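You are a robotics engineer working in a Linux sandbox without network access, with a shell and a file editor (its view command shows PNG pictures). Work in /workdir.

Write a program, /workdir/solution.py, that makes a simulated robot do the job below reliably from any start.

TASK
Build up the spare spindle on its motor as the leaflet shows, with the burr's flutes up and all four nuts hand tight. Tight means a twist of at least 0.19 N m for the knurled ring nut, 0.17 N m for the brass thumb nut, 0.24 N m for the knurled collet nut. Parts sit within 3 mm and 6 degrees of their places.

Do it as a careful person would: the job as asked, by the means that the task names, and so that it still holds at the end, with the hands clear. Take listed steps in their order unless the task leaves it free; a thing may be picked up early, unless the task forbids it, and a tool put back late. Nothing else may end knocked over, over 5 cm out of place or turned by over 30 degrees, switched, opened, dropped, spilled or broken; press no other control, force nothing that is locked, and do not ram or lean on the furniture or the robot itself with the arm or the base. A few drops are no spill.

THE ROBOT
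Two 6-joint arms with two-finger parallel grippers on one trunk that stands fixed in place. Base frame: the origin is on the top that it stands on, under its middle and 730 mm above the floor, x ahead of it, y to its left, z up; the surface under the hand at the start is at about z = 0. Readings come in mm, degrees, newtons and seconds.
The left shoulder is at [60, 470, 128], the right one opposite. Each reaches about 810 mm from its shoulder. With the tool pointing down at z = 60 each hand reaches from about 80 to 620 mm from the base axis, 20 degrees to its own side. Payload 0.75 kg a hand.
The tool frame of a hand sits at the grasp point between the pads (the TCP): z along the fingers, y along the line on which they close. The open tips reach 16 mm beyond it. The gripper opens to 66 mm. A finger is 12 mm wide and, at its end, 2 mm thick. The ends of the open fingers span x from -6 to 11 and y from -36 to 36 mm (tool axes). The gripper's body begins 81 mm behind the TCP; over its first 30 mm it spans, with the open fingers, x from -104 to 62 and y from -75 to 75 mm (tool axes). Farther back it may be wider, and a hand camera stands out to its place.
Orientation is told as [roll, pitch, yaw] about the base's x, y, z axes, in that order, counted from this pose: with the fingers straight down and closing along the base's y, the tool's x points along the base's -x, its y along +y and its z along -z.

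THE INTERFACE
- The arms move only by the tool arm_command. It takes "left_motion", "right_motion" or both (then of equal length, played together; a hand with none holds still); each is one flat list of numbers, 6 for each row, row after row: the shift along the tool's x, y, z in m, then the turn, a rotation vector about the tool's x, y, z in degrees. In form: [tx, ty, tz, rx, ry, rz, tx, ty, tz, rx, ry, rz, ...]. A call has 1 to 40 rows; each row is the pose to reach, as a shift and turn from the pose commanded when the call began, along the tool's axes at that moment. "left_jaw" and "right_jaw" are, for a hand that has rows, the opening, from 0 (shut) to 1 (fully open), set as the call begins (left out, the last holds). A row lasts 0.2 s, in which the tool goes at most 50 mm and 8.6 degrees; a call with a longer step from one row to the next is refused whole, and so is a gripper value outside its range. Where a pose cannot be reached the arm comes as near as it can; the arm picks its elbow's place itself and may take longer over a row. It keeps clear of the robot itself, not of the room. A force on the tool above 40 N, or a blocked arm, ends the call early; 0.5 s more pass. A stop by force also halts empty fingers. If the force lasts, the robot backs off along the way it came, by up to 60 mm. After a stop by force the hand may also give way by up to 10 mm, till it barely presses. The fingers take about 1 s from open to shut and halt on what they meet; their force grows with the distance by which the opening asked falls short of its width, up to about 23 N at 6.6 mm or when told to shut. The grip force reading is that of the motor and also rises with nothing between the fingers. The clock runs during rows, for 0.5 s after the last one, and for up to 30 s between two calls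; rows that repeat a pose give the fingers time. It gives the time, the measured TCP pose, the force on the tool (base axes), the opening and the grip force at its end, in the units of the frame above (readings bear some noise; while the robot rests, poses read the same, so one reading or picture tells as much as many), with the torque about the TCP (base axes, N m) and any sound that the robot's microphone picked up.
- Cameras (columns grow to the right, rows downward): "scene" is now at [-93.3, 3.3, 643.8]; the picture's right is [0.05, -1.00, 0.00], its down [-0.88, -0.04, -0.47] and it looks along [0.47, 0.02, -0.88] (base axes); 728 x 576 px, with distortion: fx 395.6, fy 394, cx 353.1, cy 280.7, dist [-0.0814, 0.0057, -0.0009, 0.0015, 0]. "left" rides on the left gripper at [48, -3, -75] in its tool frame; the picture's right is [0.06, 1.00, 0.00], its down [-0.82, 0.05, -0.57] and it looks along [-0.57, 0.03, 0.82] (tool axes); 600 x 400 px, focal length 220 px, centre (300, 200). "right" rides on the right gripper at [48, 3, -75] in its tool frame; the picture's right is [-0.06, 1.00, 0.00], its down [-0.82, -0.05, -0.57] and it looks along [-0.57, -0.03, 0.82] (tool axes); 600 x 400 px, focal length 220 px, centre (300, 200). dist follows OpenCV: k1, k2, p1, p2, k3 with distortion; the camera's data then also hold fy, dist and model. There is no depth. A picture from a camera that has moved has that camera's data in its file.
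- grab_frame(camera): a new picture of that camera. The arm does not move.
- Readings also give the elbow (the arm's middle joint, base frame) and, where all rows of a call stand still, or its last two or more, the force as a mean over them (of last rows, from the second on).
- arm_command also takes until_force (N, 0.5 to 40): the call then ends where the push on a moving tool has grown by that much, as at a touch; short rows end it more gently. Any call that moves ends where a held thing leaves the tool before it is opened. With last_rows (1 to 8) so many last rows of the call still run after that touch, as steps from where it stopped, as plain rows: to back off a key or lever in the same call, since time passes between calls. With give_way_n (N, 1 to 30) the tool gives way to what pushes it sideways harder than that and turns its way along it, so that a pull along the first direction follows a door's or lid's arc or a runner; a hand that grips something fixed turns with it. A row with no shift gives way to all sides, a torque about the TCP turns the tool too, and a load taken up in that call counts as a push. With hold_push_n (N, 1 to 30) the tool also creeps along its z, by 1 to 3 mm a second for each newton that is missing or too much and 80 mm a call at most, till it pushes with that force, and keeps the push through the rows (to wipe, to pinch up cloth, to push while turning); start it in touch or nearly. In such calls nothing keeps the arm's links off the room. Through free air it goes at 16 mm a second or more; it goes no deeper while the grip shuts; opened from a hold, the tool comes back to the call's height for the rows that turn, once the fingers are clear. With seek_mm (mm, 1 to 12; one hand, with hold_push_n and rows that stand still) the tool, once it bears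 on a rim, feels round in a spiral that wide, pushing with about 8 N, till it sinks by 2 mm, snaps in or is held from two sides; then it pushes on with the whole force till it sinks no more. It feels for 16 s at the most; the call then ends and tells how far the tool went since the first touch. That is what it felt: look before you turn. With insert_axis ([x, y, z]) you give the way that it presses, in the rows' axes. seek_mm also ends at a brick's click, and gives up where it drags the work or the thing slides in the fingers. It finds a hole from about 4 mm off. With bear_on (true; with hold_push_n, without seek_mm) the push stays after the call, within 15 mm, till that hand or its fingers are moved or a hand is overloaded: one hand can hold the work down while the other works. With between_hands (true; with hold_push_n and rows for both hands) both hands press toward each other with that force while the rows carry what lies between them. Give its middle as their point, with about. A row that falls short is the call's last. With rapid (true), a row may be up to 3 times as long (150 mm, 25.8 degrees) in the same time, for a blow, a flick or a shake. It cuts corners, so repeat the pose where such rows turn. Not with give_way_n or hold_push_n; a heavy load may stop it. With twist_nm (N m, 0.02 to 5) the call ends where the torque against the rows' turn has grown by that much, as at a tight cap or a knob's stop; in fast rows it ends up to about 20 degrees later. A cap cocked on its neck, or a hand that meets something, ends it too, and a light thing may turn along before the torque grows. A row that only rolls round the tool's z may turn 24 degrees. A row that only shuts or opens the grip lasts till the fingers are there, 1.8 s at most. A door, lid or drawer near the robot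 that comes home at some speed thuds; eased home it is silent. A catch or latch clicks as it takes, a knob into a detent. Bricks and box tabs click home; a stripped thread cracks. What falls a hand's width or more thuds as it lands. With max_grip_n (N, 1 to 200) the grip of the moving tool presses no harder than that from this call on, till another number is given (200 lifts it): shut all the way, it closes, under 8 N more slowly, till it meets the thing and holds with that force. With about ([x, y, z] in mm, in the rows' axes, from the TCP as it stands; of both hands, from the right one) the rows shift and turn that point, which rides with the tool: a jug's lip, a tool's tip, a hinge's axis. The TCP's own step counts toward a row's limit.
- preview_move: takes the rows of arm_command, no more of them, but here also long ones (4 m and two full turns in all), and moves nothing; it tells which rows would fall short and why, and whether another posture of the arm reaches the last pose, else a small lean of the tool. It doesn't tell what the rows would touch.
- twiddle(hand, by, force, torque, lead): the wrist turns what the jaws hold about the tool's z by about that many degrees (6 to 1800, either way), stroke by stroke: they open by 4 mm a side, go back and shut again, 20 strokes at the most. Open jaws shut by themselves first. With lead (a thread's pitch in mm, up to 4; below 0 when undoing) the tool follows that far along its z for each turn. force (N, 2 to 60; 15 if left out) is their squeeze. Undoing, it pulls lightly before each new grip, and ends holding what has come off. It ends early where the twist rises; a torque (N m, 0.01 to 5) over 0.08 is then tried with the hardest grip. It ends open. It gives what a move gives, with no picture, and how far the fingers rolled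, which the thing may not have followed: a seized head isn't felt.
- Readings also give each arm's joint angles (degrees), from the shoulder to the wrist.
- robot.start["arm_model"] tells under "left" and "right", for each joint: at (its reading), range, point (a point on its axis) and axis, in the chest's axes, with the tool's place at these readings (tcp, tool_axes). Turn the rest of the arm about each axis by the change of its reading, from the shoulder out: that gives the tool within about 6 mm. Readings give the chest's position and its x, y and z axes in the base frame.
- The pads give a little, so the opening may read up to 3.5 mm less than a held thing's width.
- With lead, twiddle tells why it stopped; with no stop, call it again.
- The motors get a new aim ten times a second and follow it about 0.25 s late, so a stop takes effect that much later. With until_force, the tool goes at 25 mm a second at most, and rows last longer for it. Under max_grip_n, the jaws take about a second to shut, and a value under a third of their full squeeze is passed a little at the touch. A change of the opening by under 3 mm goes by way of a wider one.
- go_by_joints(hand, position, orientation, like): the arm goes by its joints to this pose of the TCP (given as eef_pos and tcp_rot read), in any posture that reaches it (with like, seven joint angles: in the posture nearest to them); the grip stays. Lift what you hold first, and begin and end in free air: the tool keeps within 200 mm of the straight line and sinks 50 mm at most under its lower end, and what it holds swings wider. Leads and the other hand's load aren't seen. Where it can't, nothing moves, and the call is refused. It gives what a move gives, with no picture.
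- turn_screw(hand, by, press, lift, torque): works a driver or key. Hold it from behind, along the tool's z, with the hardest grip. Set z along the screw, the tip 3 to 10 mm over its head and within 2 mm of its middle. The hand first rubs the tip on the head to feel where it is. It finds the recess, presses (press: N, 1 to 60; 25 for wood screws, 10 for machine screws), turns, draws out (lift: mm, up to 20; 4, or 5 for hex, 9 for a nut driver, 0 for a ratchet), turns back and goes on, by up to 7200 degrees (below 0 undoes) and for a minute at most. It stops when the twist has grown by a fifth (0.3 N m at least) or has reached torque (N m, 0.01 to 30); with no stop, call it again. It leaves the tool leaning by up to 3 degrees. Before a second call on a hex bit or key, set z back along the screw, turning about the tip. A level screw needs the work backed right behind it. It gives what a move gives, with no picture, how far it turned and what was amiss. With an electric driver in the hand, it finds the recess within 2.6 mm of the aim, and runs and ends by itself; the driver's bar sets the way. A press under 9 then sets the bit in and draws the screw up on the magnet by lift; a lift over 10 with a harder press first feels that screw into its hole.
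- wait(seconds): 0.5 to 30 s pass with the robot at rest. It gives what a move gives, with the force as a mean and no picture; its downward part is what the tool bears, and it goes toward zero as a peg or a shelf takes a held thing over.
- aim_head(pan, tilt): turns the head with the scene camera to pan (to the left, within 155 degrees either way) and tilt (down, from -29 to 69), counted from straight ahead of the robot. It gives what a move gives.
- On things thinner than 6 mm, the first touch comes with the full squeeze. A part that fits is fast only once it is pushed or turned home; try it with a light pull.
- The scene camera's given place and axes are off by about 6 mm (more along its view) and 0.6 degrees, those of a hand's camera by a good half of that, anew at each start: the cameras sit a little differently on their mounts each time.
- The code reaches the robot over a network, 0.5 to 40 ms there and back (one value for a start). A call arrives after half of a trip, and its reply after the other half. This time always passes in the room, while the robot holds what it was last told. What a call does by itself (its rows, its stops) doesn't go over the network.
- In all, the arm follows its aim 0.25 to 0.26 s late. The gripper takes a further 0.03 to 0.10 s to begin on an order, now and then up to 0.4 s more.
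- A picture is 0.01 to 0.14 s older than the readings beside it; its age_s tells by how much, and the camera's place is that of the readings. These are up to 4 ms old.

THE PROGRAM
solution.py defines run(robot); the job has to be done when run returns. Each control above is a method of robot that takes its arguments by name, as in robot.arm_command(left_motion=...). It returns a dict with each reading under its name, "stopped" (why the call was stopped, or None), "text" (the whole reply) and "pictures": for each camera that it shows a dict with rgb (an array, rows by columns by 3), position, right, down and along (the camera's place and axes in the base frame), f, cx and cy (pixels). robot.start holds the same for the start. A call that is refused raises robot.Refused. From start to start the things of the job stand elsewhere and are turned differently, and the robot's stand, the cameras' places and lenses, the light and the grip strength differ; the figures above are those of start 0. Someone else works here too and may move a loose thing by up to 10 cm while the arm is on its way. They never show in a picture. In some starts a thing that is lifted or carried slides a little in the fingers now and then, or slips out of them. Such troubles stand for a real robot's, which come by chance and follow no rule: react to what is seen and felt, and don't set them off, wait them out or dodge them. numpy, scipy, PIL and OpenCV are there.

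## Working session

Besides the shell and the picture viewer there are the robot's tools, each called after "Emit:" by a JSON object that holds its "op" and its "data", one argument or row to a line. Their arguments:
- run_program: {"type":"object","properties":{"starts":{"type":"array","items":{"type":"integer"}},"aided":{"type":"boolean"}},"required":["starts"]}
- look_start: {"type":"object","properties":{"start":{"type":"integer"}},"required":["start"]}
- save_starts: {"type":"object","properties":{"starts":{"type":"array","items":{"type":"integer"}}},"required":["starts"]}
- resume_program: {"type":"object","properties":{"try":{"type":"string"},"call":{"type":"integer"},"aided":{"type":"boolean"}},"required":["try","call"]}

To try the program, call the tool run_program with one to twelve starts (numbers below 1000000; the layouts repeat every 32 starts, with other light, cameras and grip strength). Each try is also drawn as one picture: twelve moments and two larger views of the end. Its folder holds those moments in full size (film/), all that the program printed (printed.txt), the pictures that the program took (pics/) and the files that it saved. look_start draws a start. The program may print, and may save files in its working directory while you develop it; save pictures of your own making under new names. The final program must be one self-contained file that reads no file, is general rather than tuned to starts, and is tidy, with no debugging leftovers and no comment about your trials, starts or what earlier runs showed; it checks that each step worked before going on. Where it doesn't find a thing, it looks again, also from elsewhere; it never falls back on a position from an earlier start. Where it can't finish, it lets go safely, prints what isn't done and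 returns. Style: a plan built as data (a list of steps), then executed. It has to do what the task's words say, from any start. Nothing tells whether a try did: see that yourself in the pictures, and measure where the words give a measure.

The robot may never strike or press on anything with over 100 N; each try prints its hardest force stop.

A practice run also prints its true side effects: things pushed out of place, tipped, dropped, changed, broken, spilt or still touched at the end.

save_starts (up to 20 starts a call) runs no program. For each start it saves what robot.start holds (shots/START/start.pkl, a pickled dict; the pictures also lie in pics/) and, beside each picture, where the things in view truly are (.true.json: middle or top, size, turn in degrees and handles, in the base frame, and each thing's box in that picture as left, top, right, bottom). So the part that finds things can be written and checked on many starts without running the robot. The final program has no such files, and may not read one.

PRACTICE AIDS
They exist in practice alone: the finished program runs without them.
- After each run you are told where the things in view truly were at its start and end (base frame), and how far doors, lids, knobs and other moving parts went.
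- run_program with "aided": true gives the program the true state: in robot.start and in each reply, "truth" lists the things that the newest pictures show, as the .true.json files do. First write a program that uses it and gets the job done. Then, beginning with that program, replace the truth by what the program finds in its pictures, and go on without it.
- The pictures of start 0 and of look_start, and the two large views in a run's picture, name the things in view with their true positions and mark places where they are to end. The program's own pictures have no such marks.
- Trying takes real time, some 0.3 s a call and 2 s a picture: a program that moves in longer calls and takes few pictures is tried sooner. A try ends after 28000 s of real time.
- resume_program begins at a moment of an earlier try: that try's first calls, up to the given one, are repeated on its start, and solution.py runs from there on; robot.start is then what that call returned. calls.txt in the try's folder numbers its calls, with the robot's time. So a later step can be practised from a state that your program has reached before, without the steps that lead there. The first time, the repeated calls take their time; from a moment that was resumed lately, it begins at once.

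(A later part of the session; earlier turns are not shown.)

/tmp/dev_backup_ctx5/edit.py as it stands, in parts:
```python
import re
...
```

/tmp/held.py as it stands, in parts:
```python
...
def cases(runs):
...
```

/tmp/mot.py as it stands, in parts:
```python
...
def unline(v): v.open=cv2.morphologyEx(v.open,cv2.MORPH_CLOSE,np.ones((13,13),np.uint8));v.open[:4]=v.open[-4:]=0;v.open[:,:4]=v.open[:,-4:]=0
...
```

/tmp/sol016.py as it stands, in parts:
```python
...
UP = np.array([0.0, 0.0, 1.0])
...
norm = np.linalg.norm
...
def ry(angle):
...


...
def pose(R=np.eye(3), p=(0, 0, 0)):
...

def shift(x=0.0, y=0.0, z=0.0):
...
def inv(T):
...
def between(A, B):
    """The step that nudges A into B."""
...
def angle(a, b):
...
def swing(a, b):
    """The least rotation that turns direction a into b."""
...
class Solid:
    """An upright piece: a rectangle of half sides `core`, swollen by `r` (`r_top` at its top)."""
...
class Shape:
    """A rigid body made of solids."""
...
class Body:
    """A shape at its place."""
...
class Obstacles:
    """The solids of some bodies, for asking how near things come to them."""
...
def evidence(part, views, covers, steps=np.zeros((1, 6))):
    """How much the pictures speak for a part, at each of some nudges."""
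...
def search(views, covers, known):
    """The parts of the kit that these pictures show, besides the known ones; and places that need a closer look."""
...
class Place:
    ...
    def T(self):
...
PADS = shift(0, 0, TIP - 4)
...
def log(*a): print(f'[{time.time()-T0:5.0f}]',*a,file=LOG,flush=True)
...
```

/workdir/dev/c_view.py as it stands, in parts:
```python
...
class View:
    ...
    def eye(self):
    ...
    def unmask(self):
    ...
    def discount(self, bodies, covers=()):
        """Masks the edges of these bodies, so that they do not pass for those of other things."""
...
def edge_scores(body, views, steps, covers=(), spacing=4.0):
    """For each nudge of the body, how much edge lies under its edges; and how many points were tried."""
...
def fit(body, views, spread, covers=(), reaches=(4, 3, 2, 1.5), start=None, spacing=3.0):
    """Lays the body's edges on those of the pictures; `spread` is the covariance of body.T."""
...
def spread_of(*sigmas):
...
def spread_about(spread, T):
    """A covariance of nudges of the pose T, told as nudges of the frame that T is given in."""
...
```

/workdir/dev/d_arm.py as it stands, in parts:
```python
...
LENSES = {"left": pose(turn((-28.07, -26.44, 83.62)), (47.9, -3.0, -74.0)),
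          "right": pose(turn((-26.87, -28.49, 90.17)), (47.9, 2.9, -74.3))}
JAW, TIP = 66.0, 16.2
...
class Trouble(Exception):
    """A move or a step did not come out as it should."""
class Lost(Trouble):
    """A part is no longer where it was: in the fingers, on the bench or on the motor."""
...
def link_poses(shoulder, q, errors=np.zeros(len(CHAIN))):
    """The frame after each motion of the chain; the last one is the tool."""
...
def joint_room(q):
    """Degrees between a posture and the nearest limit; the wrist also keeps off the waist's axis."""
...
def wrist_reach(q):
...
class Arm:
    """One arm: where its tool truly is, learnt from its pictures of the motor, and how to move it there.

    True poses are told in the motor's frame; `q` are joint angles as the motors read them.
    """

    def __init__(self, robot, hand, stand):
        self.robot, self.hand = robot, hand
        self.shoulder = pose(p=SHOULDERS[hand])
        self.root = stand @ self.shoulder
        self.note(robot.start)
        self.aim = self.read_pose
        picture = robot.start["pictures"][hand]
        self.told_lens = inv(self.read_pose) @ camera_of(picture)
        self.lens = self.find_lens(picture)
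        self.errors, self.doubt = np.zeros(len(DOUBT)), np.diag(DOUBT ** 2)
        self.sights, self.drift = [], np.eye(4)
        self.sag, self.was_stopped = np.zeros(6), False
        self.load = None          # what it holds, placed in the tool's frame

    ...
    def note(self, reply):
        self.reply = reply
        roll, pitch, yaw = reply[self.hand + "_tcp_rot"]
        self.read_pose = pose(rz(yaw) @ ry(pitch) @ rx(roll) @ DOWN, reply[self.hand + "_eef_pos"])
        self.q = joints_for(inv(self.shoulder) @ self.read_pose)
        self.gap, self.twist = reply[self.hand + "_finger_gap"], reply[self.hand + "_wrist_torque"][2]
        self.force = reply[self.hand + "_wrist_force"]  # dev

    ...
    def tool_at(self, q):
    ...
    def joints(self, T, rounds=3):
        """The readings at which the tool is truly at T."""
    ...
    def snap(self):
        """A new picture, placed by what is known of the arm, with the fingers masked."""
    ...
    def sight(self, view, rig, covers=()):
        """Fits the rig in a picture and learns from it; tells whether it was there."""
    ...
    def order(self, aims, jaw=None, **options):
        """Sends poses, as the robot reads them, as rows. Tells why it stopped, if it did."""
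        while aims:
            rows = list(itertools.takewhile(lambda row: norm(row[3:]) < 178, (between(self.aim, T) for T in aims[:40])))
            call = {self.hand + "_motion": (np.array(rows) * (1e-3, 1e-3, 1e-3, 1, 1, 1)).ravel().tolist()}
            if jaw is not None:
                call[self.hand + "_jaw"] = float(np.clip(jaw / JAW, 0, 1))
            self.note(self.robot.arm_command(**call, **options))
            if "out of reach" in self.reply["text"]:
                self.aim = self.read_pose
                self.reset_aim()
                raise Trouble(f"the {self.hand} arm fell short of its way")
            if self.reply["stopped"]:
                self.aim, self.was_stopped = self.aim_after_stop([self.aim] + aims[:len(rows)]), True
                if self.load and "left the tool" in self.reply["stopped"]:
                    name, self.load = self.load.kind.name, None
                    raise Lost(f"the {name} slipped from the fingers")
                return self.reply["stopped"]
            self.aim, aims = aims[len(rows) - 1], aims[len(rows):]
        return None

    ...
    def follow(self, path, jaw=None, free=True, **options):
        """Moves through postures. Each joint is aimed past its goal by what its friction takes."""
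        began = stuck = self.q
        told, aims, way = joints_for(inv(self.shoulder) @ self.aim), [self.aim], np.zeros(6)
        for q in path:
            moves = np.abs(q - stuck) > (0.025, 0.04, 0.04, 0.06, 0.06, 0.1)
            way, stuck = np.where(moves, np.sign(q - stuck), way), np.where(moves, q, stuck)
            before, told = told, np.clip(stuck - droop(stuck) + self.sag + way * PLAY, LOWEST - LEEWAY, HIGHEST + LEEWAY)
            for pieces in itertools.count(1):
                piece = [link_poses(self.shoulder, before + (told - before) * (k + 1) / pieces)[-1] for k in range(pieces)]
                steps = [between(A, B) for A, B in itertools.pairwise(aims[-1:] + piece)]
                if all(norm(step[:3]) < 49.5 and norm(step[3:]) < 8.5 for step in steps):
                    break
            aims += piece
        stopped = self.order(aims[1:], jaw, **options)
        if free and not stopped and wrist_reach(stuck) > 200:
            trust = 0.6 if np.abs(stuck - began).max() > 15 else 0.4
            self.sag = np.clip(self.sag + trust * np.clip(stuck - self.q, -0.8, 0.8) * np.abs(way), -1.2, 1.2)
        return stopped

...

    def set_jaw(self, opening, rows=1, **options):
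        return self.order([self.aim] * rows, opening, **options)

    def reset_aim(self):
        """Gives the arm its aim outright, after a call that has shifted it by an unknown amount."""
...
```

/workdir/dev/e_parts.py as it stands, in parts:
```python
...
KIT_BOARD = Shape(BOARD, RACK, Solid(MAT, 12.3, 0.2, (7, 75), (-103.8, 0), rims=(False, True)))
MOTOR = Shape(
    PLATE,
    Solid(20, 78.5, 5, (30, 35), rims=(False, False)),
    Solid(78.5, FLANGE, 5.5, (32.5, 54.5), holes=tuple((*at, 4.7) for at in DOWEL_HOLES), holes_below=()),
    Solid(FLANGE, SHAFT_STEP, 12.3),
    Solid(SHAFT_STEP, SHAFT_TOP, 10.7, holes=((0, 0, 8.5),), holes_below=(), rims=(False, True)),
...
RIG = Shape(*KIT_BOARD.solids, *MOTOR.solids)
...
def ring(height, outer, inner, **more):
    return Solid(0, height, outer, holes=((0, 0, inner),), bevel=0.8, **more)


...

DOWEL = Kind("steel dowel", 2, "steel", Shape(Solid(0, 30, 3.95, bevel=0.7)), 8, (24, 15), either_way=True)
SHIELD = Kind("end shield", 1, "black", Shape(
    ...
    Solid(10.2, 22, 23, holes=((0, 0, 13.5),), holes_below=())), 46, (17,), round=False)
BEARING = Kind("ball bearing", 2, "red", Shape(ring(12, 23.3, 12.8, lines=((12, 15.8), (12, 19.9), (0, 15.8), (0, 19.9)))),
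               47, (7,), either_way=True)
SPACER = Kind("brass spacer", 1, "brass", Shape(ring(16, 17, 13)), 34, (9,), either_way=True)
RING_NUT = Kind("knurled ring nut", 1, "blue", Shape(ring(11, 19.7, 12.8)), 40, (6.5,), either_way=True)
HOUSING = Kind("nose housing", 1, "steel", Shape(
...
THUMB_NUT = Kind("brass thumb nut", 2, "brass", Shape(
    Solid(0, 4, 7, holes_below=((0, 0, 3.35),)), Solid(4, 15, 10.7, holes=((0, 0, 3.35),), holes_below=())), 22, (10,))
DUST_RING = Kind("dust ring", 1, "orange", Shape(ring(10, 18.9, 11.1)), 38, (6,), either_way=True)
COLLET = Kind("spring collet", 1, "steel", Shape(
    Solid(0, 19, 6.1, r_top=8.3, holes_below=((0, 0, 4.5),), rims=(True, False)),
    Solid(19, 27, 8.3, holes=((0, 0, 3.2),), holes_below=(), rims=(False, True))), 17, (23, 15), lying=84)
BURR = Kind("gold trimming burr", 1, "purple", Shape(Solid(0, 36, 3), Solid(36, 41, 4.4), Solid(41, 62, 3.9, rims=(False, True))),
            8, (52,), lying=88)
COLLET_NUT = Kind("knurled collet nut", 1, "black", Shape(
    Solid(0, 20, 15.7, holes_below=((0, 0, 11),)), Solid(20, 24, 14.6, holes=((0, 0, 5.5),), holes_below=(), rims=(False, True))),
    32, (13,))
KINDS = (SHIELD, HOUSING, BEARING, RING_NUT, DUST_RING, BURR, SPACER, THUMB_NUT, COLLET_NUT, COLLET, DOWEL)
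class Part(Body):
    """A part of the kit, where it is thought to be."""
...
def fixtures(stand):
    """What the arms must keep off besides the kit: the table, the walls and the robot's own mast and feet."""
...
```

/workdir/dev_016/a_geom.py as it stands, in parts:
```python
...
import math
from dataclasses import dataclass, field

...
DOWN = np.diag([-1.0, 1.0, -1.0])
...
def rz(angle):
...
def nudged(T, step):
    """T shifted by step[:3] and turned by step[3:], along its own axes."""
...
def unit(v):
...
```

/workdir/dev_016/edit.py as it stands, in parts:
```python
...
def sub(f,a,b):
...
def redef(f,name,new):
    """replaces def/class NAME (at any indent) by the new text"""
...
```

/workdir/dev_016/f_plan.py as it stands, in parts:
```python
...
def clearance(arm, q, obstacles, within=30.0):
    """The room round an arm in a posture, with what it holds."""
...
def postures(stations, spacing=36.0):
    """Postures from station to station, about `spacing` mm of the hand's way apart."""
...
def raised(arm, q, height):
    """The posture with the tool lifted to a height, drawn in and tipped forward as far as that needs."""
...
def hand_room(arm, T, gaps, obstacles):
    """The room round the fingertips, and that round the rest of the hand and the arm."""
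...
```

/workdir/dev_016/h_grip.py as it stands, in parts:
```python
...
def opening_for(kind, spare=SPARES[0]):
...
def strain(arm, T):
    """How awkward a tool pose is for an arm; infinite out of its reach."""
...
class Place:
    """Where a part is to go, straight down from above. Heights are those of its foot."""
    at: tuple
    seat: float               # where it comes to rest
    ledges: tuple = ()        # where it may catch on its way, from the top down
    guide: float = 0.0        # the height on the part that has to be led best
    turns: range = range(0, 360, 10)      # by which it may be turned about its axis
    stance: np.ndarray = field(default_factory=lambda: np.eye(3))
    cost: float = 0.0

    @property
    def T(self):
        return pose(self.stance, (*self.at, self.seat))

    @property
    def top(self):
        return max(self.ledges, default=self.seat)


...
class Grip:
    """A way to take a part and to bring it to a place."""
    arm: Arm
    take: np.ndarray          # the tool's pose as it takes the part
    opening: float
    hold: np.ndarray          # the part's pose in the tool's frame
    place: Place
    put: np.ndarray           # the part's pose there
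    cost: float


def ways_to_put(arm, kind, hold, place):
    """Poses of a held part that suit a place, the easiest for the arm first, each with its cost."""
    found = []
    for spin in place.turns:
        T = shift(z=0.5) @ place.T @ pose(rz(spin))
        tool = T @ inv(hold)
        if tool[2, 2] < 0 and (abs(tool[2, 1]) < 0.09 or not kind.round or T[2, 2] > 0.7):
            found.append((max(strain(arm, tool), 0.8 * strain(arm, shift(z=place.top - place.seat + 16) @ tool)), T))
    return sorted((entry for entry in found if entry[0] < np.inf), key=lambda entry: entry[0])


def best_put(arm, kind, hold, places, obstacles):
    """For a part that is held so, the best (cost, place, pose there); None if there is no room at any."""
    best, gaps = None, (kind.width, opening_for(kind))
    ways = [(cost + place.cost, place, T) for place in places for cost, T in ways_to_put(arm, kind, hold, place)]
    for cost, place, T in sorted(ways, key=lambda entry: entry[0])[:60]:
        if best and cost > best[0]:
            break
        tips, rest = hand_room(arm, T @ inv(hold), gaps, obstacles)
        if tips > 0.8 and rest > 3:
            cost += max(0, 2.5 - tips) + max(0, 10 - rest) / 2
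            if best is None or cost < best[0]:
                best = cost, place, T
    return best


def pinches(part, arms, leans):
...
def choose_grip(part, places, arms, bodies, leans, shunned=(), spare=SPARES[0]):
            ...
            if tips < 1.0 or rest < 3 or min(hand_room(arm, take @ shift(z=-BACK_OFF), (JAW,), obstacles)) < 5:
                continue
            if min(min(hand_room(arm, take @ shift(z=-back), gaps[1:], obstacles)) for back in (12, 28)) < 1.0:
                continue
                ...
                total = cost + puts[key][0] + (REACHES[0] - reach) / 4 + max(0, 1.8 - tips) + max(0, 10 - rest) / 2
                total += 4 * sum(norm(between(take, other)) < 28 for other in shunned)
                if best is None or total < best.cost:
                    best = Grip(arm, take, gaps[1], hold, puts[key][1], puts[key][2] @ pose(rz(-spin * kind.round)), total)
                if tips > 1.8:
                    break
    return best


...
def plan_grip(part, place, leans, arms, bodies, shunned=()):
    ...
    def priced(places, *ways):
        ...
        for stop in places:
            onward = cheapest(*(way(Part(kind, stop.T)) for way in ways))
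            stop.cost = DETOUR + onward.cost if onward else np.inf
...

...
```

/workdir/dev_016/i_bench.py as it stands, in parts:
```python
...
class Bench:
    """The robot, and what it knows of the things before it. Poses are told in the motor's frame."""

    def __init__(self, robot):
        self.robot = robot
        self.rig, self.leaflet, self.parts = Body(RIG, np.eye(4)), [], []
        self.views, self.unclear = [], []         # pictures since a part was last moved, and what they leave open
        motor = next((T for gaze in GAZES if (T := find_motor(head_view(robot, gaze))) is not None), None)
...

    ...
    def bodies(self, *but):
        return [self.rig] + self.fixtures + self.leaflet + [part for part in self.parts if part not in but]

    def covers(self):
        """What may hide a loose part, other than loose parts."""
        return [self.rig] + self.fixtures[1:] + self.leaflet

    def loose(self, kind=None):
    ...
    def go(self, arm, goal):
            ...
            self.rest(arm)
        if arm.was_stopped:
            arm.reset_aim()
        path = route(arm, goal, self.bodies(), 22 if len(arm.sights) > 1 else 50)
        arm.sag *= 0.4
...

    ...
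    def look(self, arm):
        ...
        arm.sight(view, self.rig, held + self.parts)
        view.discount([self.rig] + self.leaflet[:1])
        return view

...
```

```bash
cd /workdir/dev && python - <<'E'
from edit import *
f='e_parts.py'
sub(f,'holes=((0, 0, inner),), bevel=0.8','holes=((0, 0, inner),), bevel=1.15')
sub(f,'Solid(0, 30, 3.95, bevel=0.7)','Solid(0, 29.8, 3.8, bevel=0.9)')
sub(f,'ring(12, 23.3, 12.8,','ring(12, 23.4, 12.7,')
sub(f,'ring(16, 17, 13)','ring(15.75, 16.95, 13)')
sub(f,'ring(11, 19.7, 12.8)','ring(10.8, 19.6, 12.9)')
sub(f,'ring(10, 18.9, 11.1)','ring(9.75, 18.85, 11.2)')
sub(f,'Solid(0, 4, 7, holes_below=((0, 0, 3.35),)), Solid(4, 15, 10.7, holes=((0, 0, 3.35),), holes_below=())), 22, (10,))',
 'Solid(0, 4, 6.8, holes_below=((0, 0, 3.4),)),\n    Solid(4, 14.7, 10.6, holes=((0, 0, 3.4),), holes_below=(), bevel=0.7)), 22, (10,))')
sub(f,'Solid(0, 19, 6.1, r_top=8.3,','Solid(0, 19, 6.2, r_top=8.5,')
sub(f,'Solid(19, 27, 8.3, holes','Solid(19, 27, 8.5, r_top=7.95, holes')
sub(f,'''Shape(Solid(0, 36, 3), Solid(36, 41, 4.4), Solid(41, 62, 3.9, rims=(False, True))),
            8, (52,), lying=88)''','''Shape(
    Solid(0, 35.5, 2.75), Solid(35.5, 41.1, 4.25), Solid(41.1, 61.9, 3.95, rims=(False, True))), 8, (52,), lying=88)''')
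sub(f,'''    Solid(0, 20, 15.7, holes_below=((0, 0, 11),)), Solid(20, 24, 14.6, holes=((0, 0, 5.5),), holes_below=(), rims=(False, True))),
    32, (13,))''','''    Solid(0, 20, 15.65, holes_below=((0, 0, 11),)),
    Solid(20, 24, 14.7, r_top=14.15, holes=((0, 0, 5.5),), holes_below=(), rims=(False, True))), 32, (13,))''')
E
cd /tmp; cat > /tmp/held2.py <<'E'
from held import *
C=cases(['016_start0','016_start1','016_start18','016_start42','016_start27'])
def measure(view,load,tool,covers,pp):
    into=inv(load.T)@PADS
    slides=np.array([(x,0,z) for x in np.arange(-4,4.1,1.0) for z in np.arange(-8,8.1,1.0)])
    options=[]
    for pivot in range(-32,33,4):
        held=Part(load.kind,tool@PADS@pose(ry(pivot))@inv(into))
        steps=slides@(inv(tool)@held.T)[:3,:3]
        scores=evidence(held,[view],covers,np.c_[steps,0*steps])
        scores=scores-np.abs(scores.max())*(0.02*norm(slides,axis=1)+pp*abs(pivot))
        options.append((scores.max(),held.T@shift(*steps[scores.argmax()])))
    start=max(options,key=lambda o:o[0])[1];body=Body(load.shape,tool@load.T)
    slid=np.abs(between(PADS,inv(tool)@start@into))
    spread=spread_about(spread_of(.5,.3,.7,.8,2,1),into)
    a=fit(body,[view],spread,covers,(3,3,2,1.5,1.5),spacing=2)
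    wide=spread_about(spread_of(.5+slid[0]/2,.3,.7+slid[2]/2,.8,1.5+slid[4],1.),into)
    b=fit(body,[view],wide,covers,(3,3,2,1.5,1.5),start,2)
    return a,b
rng=np.random.default_rng(0);R={}
for run,i,v,p,fitted,hand,first,c,tilt,n in C:
    if not first or min(tilt,180-tilt)>3: continue
    tool=v.camera@inv(LENSES[hand]);T0=pose(swing(p.T[:3,2],UP)@p.T[:3,:3],0*c);T0[:3,3]=c-T0[:3,:3]@p.shape.middle
    if p.kind.round: v.unmask()
    else: unline(v)
    cov=[Body(RIG,np.eye(4))]+fitted
    v.discount(cov[:1],[Body(p.shape,T0)]+fitted)
    for mode,(sx,sz,sp) in dict(small=(.8,.8,1),slide=(2,3,1),pivot=(.8,.8,10)).items():
      for rep in range(2):
        d=rng.normal(size=3)*(sx,sz,sp)
        load=Part(p.kind,PADS@pose(ry(d[2]),(d[0],0,d[1]))@inv(PADS)@inv(tool)@T0)
        a,b=measure(v,load,tool,cov,.008)
        for nm,f in (('either',b if b.share>a.share+.05 else a),('wide',b)):
            e=f.T[:3,3]-T0[:3,3];R.setdefault((p.kind.name[-10:],nm),{}).setdefault(mode,[]).append((norm(e[:2]),e[2],angle(f.T[:3,2],UP)))
for k,r in R.items():
    print(f'{k[0]:11s}{k[1]:7s}',*[f"| {m} xy {np.median(np.array(x)[:,0]):.1f}/{np.array(x)[:,0].max():.1f} z {np.array(x)[:,1].mean():+.1f}/{np.abs(np.array(x)[:,1]).max():.1f} t {np.array(x)[:,2].max():.0f}" for m,x in r.items()])
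E
export OPENBLAS_NUM_THREADS=1; timeout 570 python /tmp/held2.py
```

```text
teel dowel either  | small xy 0.6/1.4 z -0.2/1.7 t 3 | slide xy 2.0/4.3 z -0.7/4.4 t 10 | pivot xy 1.0/6.4 z -0.1/2.1 t 13
teel dowel wide    | small xy 0.6/4.9 z -0.4/2.2 t 13 | slide xy 2.0/7.3 z -1.0/8.5 t 11 | pivot xy 0.6/5.6 z -0.6/6.4 t 12
end shield either  | small xy 0.4/1.0 z +0.5/0.9 t 1 | slide xy 0.5/1.0 z +0.4/0.9 t 1 | pivot xy 0.3/1.3 z +0.5/1.3 t 1
end shield wide    | small xy 0.5/1.0 z +0.5/0.9 t 1 | slide xy 0.5/1.4 z +0.4/1.0 t 1 | pivot xy 0.3/1.3 z +0.5/1.3 t 1
ll bearing either  | small xy 0.5/1.1 z +0.2/0.5 t 1 | slide xy 0.5/1.0 z +0.1/0.6 t 1 | pivot xy 0.5/1.0 z +0.1/0.4 t 1
ll bearing wide    | small xy 0.6/1.2 z +0.2/0.5 t 1 | slide xy 0.5/1.0 z +0.1/0.5 t 1 | pivot xy 0.5/1.0 z +0.1/0.9 t 3
ass spacer either  | small xy 0.4/0.8 z -0.2/0.6 t 1 | slide xy 0.5/1.0 z -0.3/1.0 t 1 | pivot xy 0.4/4.9 z +0.0/3.0 t 31
ass spacer wide    | small xy 0.3/0.8 z -0.2/0.6 t 1 | slide xy 0.5/1.0 z -0.3/1.0 t 1 | pivot xy 0.4/4.9 z +0.0/3.1 t 31
d ring nut either  | small xy 0.6/1.1 z -0.2/0.8 t 1 | slide xy 0.7/1.3 z +0.0/2.1 t 1 | pivot xy 0.5/0.9 z -0.1/1.0 t 1
d ring nut wide    | small xy 0.6/1.1 z -0.2/0.8 t 1 | slide xy 0.7/1.1 z +0.0/2.1 t 1 | pivot xy 0.5/1.0 z -0.3/1.0 t 1
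se housing either  | small xy 0.6/1.0 z +0.0/0.7 t 1 | slide xy 0.6/0.9 z +0.1/0.9 t 1 | pivot xy 0.6/1.5 z +0.1/0.7 t 1
se housing wide    | small xy 0.6/0.9 z +0.0/0.7 t 1 | slide xy 0.6/0.9 z +0.0/0.8 t 1 | pivot xy 0.6/1.5 z +0.1/0.7 t 1
 thumb nut either  | small xy 0.5/1.9 z -0.3/2.4 t 4 | slide xy 0.8/2.3 z -0.5/2.3 t 5 | pivot xy 0.7/2.0 z -0.5/1.7 t 10
 thumb nut wide    | small xy 0.7/1.9 z -0.5/2.4 t 4 | slide xy 0.8/2.2 z -0.6/2.3 t 5 | pivot xy 0.7/2.0 z -0.5/1.7 t 10
dust ring  either  | small xy 0.4/0.5 z -0.1/0.7 t 1 | slide xy 0.4/0.7 z -0.1/0.9 t 1 | pivot xy 0.3/0.6 z -0.0/0.7 t 1
dust ring  wide    | small xy 0.4/0.5 z -0.1/0.9 t 1 | slide xy 0.4/0.7 z -0.1/0.9 t 1 | pivot xy 0.5/0.6 z -0.2/0.8 t 1
ing collet either  | small xy 0.4/0.6 z +0.1/1.1 t 3 | slide xy 0.7/1.9 z -0.4/2.0 t 4 | pivot xy 0.4/0.8 z +0.1/1.8 t 4
ing collet wide    | small xy 0.4/0.8 z -0.2/0.7 t 1 | slide xy 0.7/1.9 z -0.4/2.0 t 4 | pivot xy 0.4/0.8 z +0.1/1.8 t 4
mming burr either  | small xy 1.1/2.9 z -0.4/1.2 t 2 | slide xy 1.9/5.0 z -1.7/4.1 t 3 | pivot xy 1.6/2.3 z -0.4/1.1 t 2
mming burr wide    | small xy 1.3/2.9 z -0.5/1.2 t 2 | slide xy 1.8/5.0 z -1.6/4.1 t 3 | pivot xy 1.5/2.4 z -0.4/0.9 t 3
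collet nut either  | small xy 0.3/0.9 z -0.1/0.4 t 1 | slide xy 0.5/1.0 z -0.2/0.4 t 1 | pivot xy 0.3/0.7 z -0.2/0.4 t 1
collet nut wide    | small xy 0.3/0.9 z -0.2/0.4 t 1 | slide xy 0.5/1.0 z -0.3/0.4 t 1 | pivot xy 0.3/0.7 z -0.2/0.4 t 1
```

```bash
cd /workdir && python - <<'E'
import re,numpy as np
np.set_printoptions(precision=1,suppress=True,linewidth=180)
for s in (0,1,18,27,42):
    F={'left':[],'right':[]};E={'left':[],'right':[]};prev=None
    L=list(open(f'runs/016_start{s}/log.txt'))
    for j,l in enumerate(L):
        m=re.search(r'  grip .* (left|right) ',l)
        if m: hand=m[1]
        m=re.search(r'down (\S+) \[.*?\] (\S+) \[(.*?)\]',l)
        if m:
            f=eval(m[3]);(F if float(m[1])>1 else E)[hand].append(f[2]) if float(m[1])>1 or 'narrow' in L[j+1] and 'sits' in ''.join(L[j+1:j+4]) else 0
    for h in F:
        if F[h]: print(s,h,len(F[h]),np.percentile(F[h],[5,25,50,75,95,99]),'end',E[h])
E
grep -h "sits" runs/016_start{1,18,42}/log.txt | cut -c9-120 | awk '$7>150 || $6>150' | head -40
```

```text
0 left 160 [-0.2  0.9  1.8  2.6  3.8  6.4] end [10.4, 1.9, 7.8, 7.8, 8.3, 8.8]
0 right 24 [-1.1  2.1  2.6  2.9  5.7  7. ] end [11.1, 4.4]
1 left 152 [-0.7  0.4  1.4  2.1  3.   5. ] end [11.1, 8.7, 11.9, 6.0, 9.3, -0.7, 9.9]
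1 right 60 [1.9 2.5 3.2 4.4 5.7 6.9] end [9.0, 5.6, 5.1, 8.4, 5.9]
18 left 93 [0.2 1.3 2.  2.7 3.4 3.9] end [11.7, 7.2, 4.0, 9.7, 7.0, 8.4]
18 right 101 [-0.8  0.2  1.6  3.   5.   5.5] end [-0.4, 6.5, 7.6, 6.5, 6.7, 5.4]
27 left 122 [ 0.1  1.1  1.8  2.6  7.  10.6] end [6.4, 10.0, 9.5, 10.7, 8.9]
27 right 24 [1.1 1.8 2.2 3.2 4.7 7. ] end [7.3]
42 left 165 [-0.2  0.9  1.8  2.5  3.8  5.9] end [8.0, 8.3, 5.6, 8.6, 8.4, 2.1, 0.7, 8.1]
42 right 49 [1.5 2.5 3.6 4.4 5.1 5.8] end [9.2, 5.6, 2.7, 5.5]
  sits 0.89 0.89 [28.02 27.9  82.09] mid [28.06 27.79 97.09] 0.5 TRUE [28. 28. 97.] tilt 0 yaw -74.0 (130.2, 57)
  sits 0.93 0.93 [-28.13 -28.01  81.76] mid [-28.23 -28.03  96.76] 0.4 TRUE [-28. -28.  97.] tilt 0 yaw 104.0 (1
  sits 0.86 0.86 [ 0.27  0.06 93.98] mid [  0.26   0.04 104.98] 0.1 TRUE [  0.   0. 105.] tilt 0 yaw 90.0 (296.3
  sits 0.95 0.95 [ -0.03  -0.13 161.21] mid [ -0.01  -0.18 166.71] 0.6 TRUE [  0.   0. 167.] tilt 0 yaw -45.0 (4
  sits 0.85 0.85 [ -0.15   0.4  155.06] mid [ -0.08   0.46 160.56] 1.0 TRUE [  0.   0. 162.] tilt 0 yaw -31.0 (5
  sits 0.85 0.85 [  0.46  48.77 179.85] mid [  0.45  48.77 187.35] 0.1 TRUE [  0.  48. 188.] tilt 0 yaw -151.0 (
  sits 0.86 0.86 [ -0.08 -49.09 179.81] mid [ -0.02 -49.19 187.31] 0.9 TRUE [  0. -50. 188.] tilt 0 yaw 83.0 (99
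  sits 0.94 0.94 [  0.35   0.15 180.26] mid [  0.29   0.13 185.26] 0.6 TRUE [  0.   0. 185.] tilt 0 yaw 141.0 (1
  sits 0.83 0.83 [  0.03   0.02 201.7 ] mid [ -0.01  -0.24 215.19] 1.1 TRUE [  1.   0. 215.] tilt 0 yaw -114.0 (
  sits 0.81 0.81 [  0.     0.03 200.8 ] mid [  0.23  -0.   231.8 ] 0.4 TRUE [  1.   0. 233.] tilt 0 yaw -55.0 (1
  sits 0.86 0.86 [  0.76  -0.5  212.86] mid [  0.8   -0.42 224.86] 0.4 TRUE [  0.   0. 225.] tilt 0 yaw -131.0 (
  sits 0.93 0.93 [  0.66  -0.18 207.49] mid [  0.51  -0.14 219.49] 0.7 TRUE [  0.   0. 220.] tilt 0 yaw 155.0 (1
  sits 0.83 0.83 [28.04 27.77 82.14] mid [27.95 27.79 97.14] 0.3 TRUE [28. 28. 97.] tilt 0 yaw -100.0 (119.3, 60
  sits 0.97 0.97 [-28.03 -27.95  81.53] mid [-28.   -27.87  96.53] 0.3 TRUE [-28. -28.  97.] tilt 180 yaw 113.0 
  sits 0.8 0.8 [ 0.16 -0.37 93.76] mid [  0.08  -0.44 104.76] 0.5 TRUE [  0.  -1. 105.] tilt 0 yaw -90.0 (357.1,
  sits 1.01 1.01 [ -0.14  -0.06 160.45] mid [ -0.19  -0.06 165.95] 0.5 TRUE [  0.   0. 167.] tilt 0 yaw 50.0 (56
  sits 0.93 0.93 [ -0.1   -0.43 155.84] mid [ -0.13  -0.38 161.34] 0.6 TRUE [  0.   0. 162.] tilt 0 yaw -8.0 (62
  sits 0.8 0.8 [  0.41  48.87 179.85] mid [  0.35  48.85 187.35] 0.5 TRUE [  0.  49. 187.] tilt 0 yaw -176.0 (81
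  sits 0.95 0.95 [ -0.07 -48.96 180.63] mid [ -0.09 -49.02 188.13] 0.5 TRUE [  0. -49. 188.] tilt 0 yaw 79.0 (99
  sits 0.95 0.95 [  0.41   0.39 180.1 ] mid [  0.37   0.39 185.1 ] 0.4 TRUE [  0.   0. 185.] tilt 0 yaw -8.0 (10
  sits 0.77 0.77 [ -0.22  -0.15 201.45] mid [ -0.33  -0.29 214.95] 0.7 TRUE [  0.   0. 215.] tilt 0 yaw 101.0 (1
  sits 0.68 0.68 [ -0.03   0.14 201.02] mid [  0.15   0.13 232.02] 0.3 TRUE [  0.   0. 233.] tilt 0 yaw -50.0 (1
  sits 0.81 0.81 [ -0.16  -0.23 212.63] mid [ -0.26  -0.04 224.63] 1.0 TRUE [  0.   0. 225.] tilt 0 yaw -23.0 (1
  sits 0.8 0.81 [  0.97  -0.53 208.5 ] mid [  0.55  -0.38 220.49] 2.1 TRUE [  0.  -1. 220.] tilt 0 yaw -42.0 (12
  sits 0.8 0.8 [28.   27.87 82.15] mid [27.95 27.83 97.15] 0.3 TRUE [28. 28. 97.] tilt 0 yaw 176.0 (121.1, 61)
  sits 0.68 0.68 [-28.03 -27.88  81.96] mid [-28.03 -27.76  96.96] 0.5 TRUE [-28. -28.  97.] tilt 0 yaw -124.0 (
  sits 0.83 0.83 [ 0.3  -0.98 93.71] mid [  0.31  -0.96 104.71] 0.1 TRUE [  0.  -1. 105.] tilt 0 yaw 90.0 (290.7
  sits 0.96 0.96 [ -0.07  -0.2  160.51] mid [ -0.03  -0.15 166.01] 0.6 TRUE [  0.   0. 167.] tilt 0 yaw 0.0 (575
  sits 0.9 0.9 [ -0.15  -0.4  156.17] mid [ -0.14  -0.31 161.67] 0.9 TRUE [  0.   0. 162.] tilt 0 yaw -45.0 (685
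  sits 0.71 0.71 [  0.46  49.2  179.81] mid [  0.45  49.29 187.3 ] 0.7 TRUE [  0.  49. 187.] tilt 0 yaw -153.0 (
  sits 0.71 0.71 [  0.03 -49.36 179.73] mid [ -0.07 -49.39 187.23] 0.8 TRUE [  0. -49. 188.] tilt 0 yaw 171.0 (1
  sits 0.92 0.95 [  0.34   0.29 179.47] mid [  0.43   0.58 184.46] 3.5 TRUE [  0.   0. 185.] tilt 0 yaw -35.0 (1
  sits 0.82 0.82 [ -0.12  -0.15 201.28] mid [ -0.13  -0.12 214.78] 0.1 TRUE [  1.   0. 215.] tilt 0 yaw -120.0 (
  sits 0.76 0.76 [  0.05  -0.07 200.82] mid [  0.45   0.12 231.82] 0.8 TRUE [  1.   0. 233.] tilt 0 yaw -16.0 (1
  sits 0.78 0.78 [  0.35  -0.61 212.94] mid [  0.26  -0.66 224.94] 0.5 TRUE [  0.   0. 225.] tilt 0 yaw 171.0 (1
  sits 0.88 0.88 [  0.1   -0.38 207.65] mid [  0.13  -0.3  219.65] 0.4 TRUE [  0.   0. 220.] tilt 0 yaw 157.0 (1
```

```bash
cd /workdir/dev && python - <<'E'
from edit import *
f='d_arm.py'
sub(f,'''        self.sag, self.was_stopped = np.zeros(6), False
''','''        self.sag = np.zeros(6)    # what has to be added to each joint's aim, as the last moves have shown
''')
sub(f,'''        self.force = reply''','''        self.presses = reply[self.hand + "_wrist_force"][2] > 3.5
        self.force = reply''')
redef(f,'order','''
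    def rows(self, aims):
        return (np.array([between(self.aim, T) for T in aims]) * (1e-3, 1e-3, 1e-3, 1, 1, 1)).ravel().tolist()

    def refuses(self, T):
        """Whether the robot would keep the tool from a pose near the arm's own foot."""
        inward = (self.root - T)[:3, 3] * (1, 1, 0)
        if norm(inward) > 230:
            return False
        aim = link_poses(self.shoulder, self.joints(shift(*6 * unit(inward)) @ T))[-1]
        return "no clear posture" in self.robot.preview_move(**{self.hand + "_motion": self.rows([aim])})["text"]

    def order(self, aims, jaw=None, **options):
        """Sends poses, as the robot reads them, as rows. Tells why it stopped, if it did."""
        if jaw is not None:
            options[self.hand + "_jaw"] = float(np.clip(jaw / JAW, 0, 1))
        while aims:
            sent = list(itertools.takewhile(lambda T: norm(between(self.aim, T)[3:]) < 178, aims[:40]))
            self.note(self.robot.arm_command(**{self.hand + "_motion": self.rows(sent)}, **options))
            stopped, short = self.reply["stopped"], "out of reach" in self.reply["text"]
            if stopped or short:
                self.aim_at(self.read_pose)
                if self.load and "left the tool" in str(stopped):
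                    name, self.load = self.load.kind.name, None
                    raise Lost(f"the {name} slipped from the fingers")
                if short:
                    raise Trouble(f"the {self.hand} arm fell short of its way")
                return stopped
            self.aim, aims = sent[-1], aims[len(sent):]
        return None
''')
redef(f,'aim_after_stop','''
    def aim_at(self, T):
        """Gives the arm its aim outright, for a call that is cut short leaves it unknown."""
        self.aim, angles = T, Rotation.from_matrix(T[:3, :3] @ DOWN).as_euler("xyz", degrees=True)
        with contextlib.suppress(self.robot.Refused):
            self.note(self.robot.go_by_joints(hand=self.hand, position=T[:3, 3].tolist(), orientation=angles.tolist(),
                                              like=list(self.reply[self.hand + "_joint angles"])))
''')
redef(f,'reset_aim','')
sub(f,'''        """Moves through postures. Each joint is aimed past its goal by what its friction takes."""''',
'''        """Moves through postures. Each joint is aimed past its goal by what its friction takes.

        The miss at the end is learnt; if the hand is not free, then only that in height, and only while it bears on nothing.
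        """''')
sub(f,'''        if free and not stopped and wrist_reach(stuck) > 200:
            trust = 0.6 if np.abs(stuck - began).max() > 15 else 0.4
''','''        if not stopped and wrist_reach(stuck) > 200 and (free or not self.presses):
            trust = (0.6 if np.abs(stuck - began).max() > 15 else 0.4) if free else np.array([0, 0.3, 0.3, 0, 0, 0])
''')
redef(f,'roll','''
    def roll(self, degrees, rests=0, **options):
        """Turns the tool about its own axis, by the last joint alone."""
        count = max(1, math.ceil(abs(degrees) / 23.5))
        aims = [self.aim @ pose(rz(degrees * (k + 1) / count)) for k in range(count)]
        return self.order(aims + aims[-1:] * rests, **options)
''')
sub(f,'''    def set_jaw(self, opening, rows=1, **options):
        return self.order([self.aim] * rows, opening, **options)''','''    def set_jaw(self, opening, rows=1):
        self.order([self.aim] * rows, opening)

    def grips(self, kind):
        """Whether the jaws stand as they would on a part of this kind; the pads give a little."""
        return abs(self.gap + 1.3 - kind.width) < 3''')

f='a_geom.py'
sub(f,'import dataclass, field','import dataclass, field, replace')

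f='h_grip.py'
sub(f,'''    cost: float = 0.0

    @property
    def T(self):
        return pose(self.stance, (*self.at, self.seat))
''','''    cost: float = 0.0
    base: Body = None         # what the place is on, if that may be pushed about

    def pose(self, spin=0.0, height=None):
        """The pose of a part there, on its seat or at another height."""
        T = pose(self.stance @ rz(spin), (*self.at, self.seat if height is None else height))
        return self.base.T @ T if self.base else T
''')
sub(f,'''    put: np.ndarray           # the part's pose there
''','''    spin: float               # of the part at its place
''')
redef(f,'ways_to_put','''
def ways_to_put(arm, kind, hold, place):
    """The spins of a held part at a place that the arm can reach, each after its cost."""
    found = []
    for spin in place.turns:
        tool = place.pose(spin) @ inv(hold)
        if tool[2, 2] < 0 and (abs(tool[2, 1]) < 0.09 or not kind.round or place.stance[2, 2] > 0.7):
            found.append((max(strain(arm, tool), 0.8 * strain(arm, shift(z=place.top - place.seat + 16) @ tool)), spin))
    return [entry for entry in found if entry[0] < np.inf]
''')
redef(f,'best_put','''
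def best_put(arm, kind, hold, places, obstacles):
    """For a part that is held so, the best (cost, place, spin); None if there is no room at any."""
    best, gaps = None, (kind.width, opening_for(kind))
    ways = [(cost + place.cost, place, spin) for place in places for cost, spin in ways_to_put(arm, kind, hold, place)]
    for cost, place, spin in sorted(ways, key=lambda entry: entry[0])[:60]:
        if best and cost > best[0]:
            break
        tips, rest = hand_room(arm, place.pose(spin, place.seat + 0.5) @ inv(hold), gaps, obstacles)
        if tips > 0.8 and rest > 3:
            cost += max(0, 2.5 - tips) + max(0, 10 - rest) / 2
            if best is None or cost < best[0]:
                best = cost, place, spin
    return best
''')
sub(f,'''                if best is None or total < best.cost:
                    best = Grip(arm, take, gaps[1], hold, puts[key][1], puts[key][2] @ pose(rz(-spin * kind.round)), total)
''','''                if best is None or total < best.cost:
                    if arm.refuses(take):
                        break
                    best = Grip(arm, take, gaps[1], hold, puts[key][1], puts[key][2] - spin * kind.round, total)
''')
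sub(f,"total += 4 * sum(norm(between(take, other)) < 28 for other in shunned)","total += sum(max(0, 6 - norm(between(take, other)) / 10) for other in shunned)")
sub(f,"Part(kind, stop.T)","Part(kind, stop.pose())")

f='f_plan.py'
redef(f,'route','''
def explore(start, goal, is_free):
    """Stations between two postures, from a tree of free moves grown out of each; None if the trees do not meet."""
    random, trees = np.random.default_rng(0), ([[start]], [[goal]])
    for attempt in range(600):
        growing, other = trees[::1 - 2 * (attempt % 2)]
        branch = growing[random.integers(len(growing))]
        q = branch[-1] + random.normal(size=6) * random.uniform(0.1, 1) * (25, 20, 20, 35, 30, 50)
        if joint_room(q) > 0 and is_free([branch[-1], q]):
            growing.append(branch + [q])
            nearest = min(other, key=lambda branch: norm((branch[-1] - q) * (3, 3, 2, 1, 1, 0.5)))
            if is_free([q, nearest[-1]]):
                stations = (growing[-1] + nearest[::-1])[::1 - 2 * (attempt % 2)]
                for k in range(len(stations) - 2, 0, -1):
                    if is_free([stations[k - 1], stations[k + 1]]):
                        del stations[k]
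                return stations
    return None


def route(arm, goal, bodies, margin=22.0):
    """A path of postures to the goal that keeps off the bodies."""
    start, obstacles = arm.q, Obstacles(bodies)
    ends = [(arm.tool_at(q)[:3, 3], clearance(arm, q, obstacles, margin)) for q in (start, goal)]

    def lack(stations, enough):
        """The worst share of the room wanted that is lacking on the way; it is not followed up beyond `enough`."""
        worst = 0.0
        for q in postures(stations, 18):
            at = arm.tool_at(q)[:3, 3]
            need = min([margin] + [room - 1.0 + 0.25 * norm(at - end) for end, room in ends])
            worst = max(worst, (need - clearance(arm, q, obstacles, margin)) / max(need, 1.0))
            if worst >= enough:
                break
        return worst

    ways = [[start, goal]]
    for height in (130, 190, 250, 310, 370, 430):
        up, down = raised(arm, start, height), raised(arm, goal, height)
        rest = raised(arm, np.array([(start[0] + goal[0]) / 2, -20, 110, 0, 90, (start[5] + goal[5]) / 2]), height)
        ways += [[start, up, goal], [start, down, goal], [start, up, down, goal], [start, up, rest, down, goal]]
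    ways = [[q for k, q in enumerate(way) if k == 0 or q is not way[k - 1]] for way in ways]
    best, least = None, 0.6
    for way in sorted({np.array(way).tobytes(): way for way in ways}.values(), key=lambda way: len(postures(way))):
        if least > 0 and (worst := lack(way, least)) < least:
            best, least = way, worst
    if least > 0.35:
        best = explore(start, goal, lambda way: lack(way, 0.3) < 0.3) or best
    if best is None:
        raise Trouble(f"no free way for the {arm.hand} arm")
    *path, a, b = [start] + postures(best)
    return (path + [a])[1:] + [a + (b - a) * share for share in (0.6, 0.9, 1.0)]
''')

f='i_bench.py'
sub(f,'''        self.rig, self.leaflet, self.parts = Body(RIG, np.eye(4)), [], []
''','''        self.motor, self.board = Body(MOTOR, np.eye(4)), Body(KIT_BOARD, np.eye(4))
        self.motor_doubt = None                   # a covariance, once the motor has been pushed from its place
        self.leaflet, self.parts = [], []
''')
sub(f,"Poses are told in the motor's frame.","Poses are told on the board, from the motor's place.")
sub('d_arm.py',"True poses are told in the motor's frame;","True poses are told in the bench's frame;")
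sub(f,"return [self.rig] + self.fixtures + self.leaflet +","return [self.motor, self.board] + self.fixtures + self.leaflet +")
sub(f,"return [self.rig] + self.fixtures[1:] + self.leaflet\n","""return [self.motor, self.board] + self.fixtures[1:] + self.leaflet

    def built(self):
        return [self.motor] + [part for part in self.parts if part.fitted]
""")
sub(f,'''        if arm.was_stopped:
            arm.reset_aim()
''','')
redef(f,'look','''
    def look(self, arm, between_fingers=False):
        """A picture from a hand, placed by the motor and the board in it."""
        view = arm.snap()
        covers = self.parts + ([Body(arm.load.shape, arm.tool @ arm.load.T)] if arm.load else [])
        if len(arm.sights) > 5 and norm(view.eye - self.motor.middle) < 300:
            self.follow_motor(view, covers)
        arm.sight(view, Body(Group(self.board, self.motor), np.eye(4)), covers)
        if between_fingers:
            view.unmask()
        view.discount([self.motor, self.board] + self.leaflet[:1], covers)
        return view

    def follow_motor(self, view, covers):
        """Notes it when the motor has been pushed about on the board, and then goes on refining its place."""
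        spread = spread_about(spread_of(1.5, 1.5, 1.5, 0.3, 0.3, 0.3), view.camera)
        board = fit(self.board, [view], spread, covers + [self.motor], (5, 4, 3, 2, 1.5), spacing=4)
        if board.share < 0.75 or board.count < 90:
            return
        motor, pushed = Body(MOTOR, board.T @ self.motor.T), spread_of(5, 5, 0.1, 0.02, 0.02, 3)
        steps = np.array([(x, y, 0, 0, 0, a) for x in range(-9, 10) for y in range(-9, 10) for a in range(-4, 5)])
        start = nudged(motor.T, steps[edge_scores(motor, [view], steps, covers, 5)[0].argmax()])
        found = fit(motor, [view], pushed, covers, (3, 2, 1.5), start, 4)
        still = fit(motor, [view], spread_of(0.3, 0.3, 0.3, 0.05, 0.05, 0.1), covers, (2, 1.5), spacing=4)
        if found.count < 60 or found.share < 0.45:
            return
        if found.share > still.share + 0.22:
            self.motor_doubt = pushed
        if self.motor_doubt is not None:
            self.motor_doubt = np.linalg.inv(np.linalg.inv(self.motor_doubt) + 0.1 * found.sharpness)
            x, y, *_, yaw = self.motor_doubt @ (0.1 * found.sharpness) @ between(motor.T, found.T)
            move = self.motor.T @ pose(rz(yaw), (x, y, 0)) @ inv(self.motor.T)
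            for body in self.built():
                body.T = move @ body.T
            log('  MOTOR', between(np.eye(4), self.motor.T)[[0, 1, 5]], round(still.share, 2), round(found.share, 2), found.count)  # dev
''')
sub(f,"            view.discount([self.rig] + self.leaflet[:1])","            view.discount([self.motor, self.board] + self.leaflet[:1])")
E
grep -n "self.rig\|was_stopped\|reset_aim" [a-k]_*.py
```

```text
j_work.py:80:                elif arm.gap < JAW - 3 or arm.was_stopped:
j_work.py:146:        view, load, covers = self.look(arm), arm.load, [self.rig] + [part for part in self.parts if part.fitted]
j_work.py:236:        if arm.was_stopped:
j_work.py:237:            arm.reset_aim()
j_work.py:260:        view, covers = self.look(arm), [self.rig] + [other for other in self.parts if other.fitted]
j_work.py:301:                if arm.was_stopped:
j_work.py:302:                    arm.reset_aim()
```

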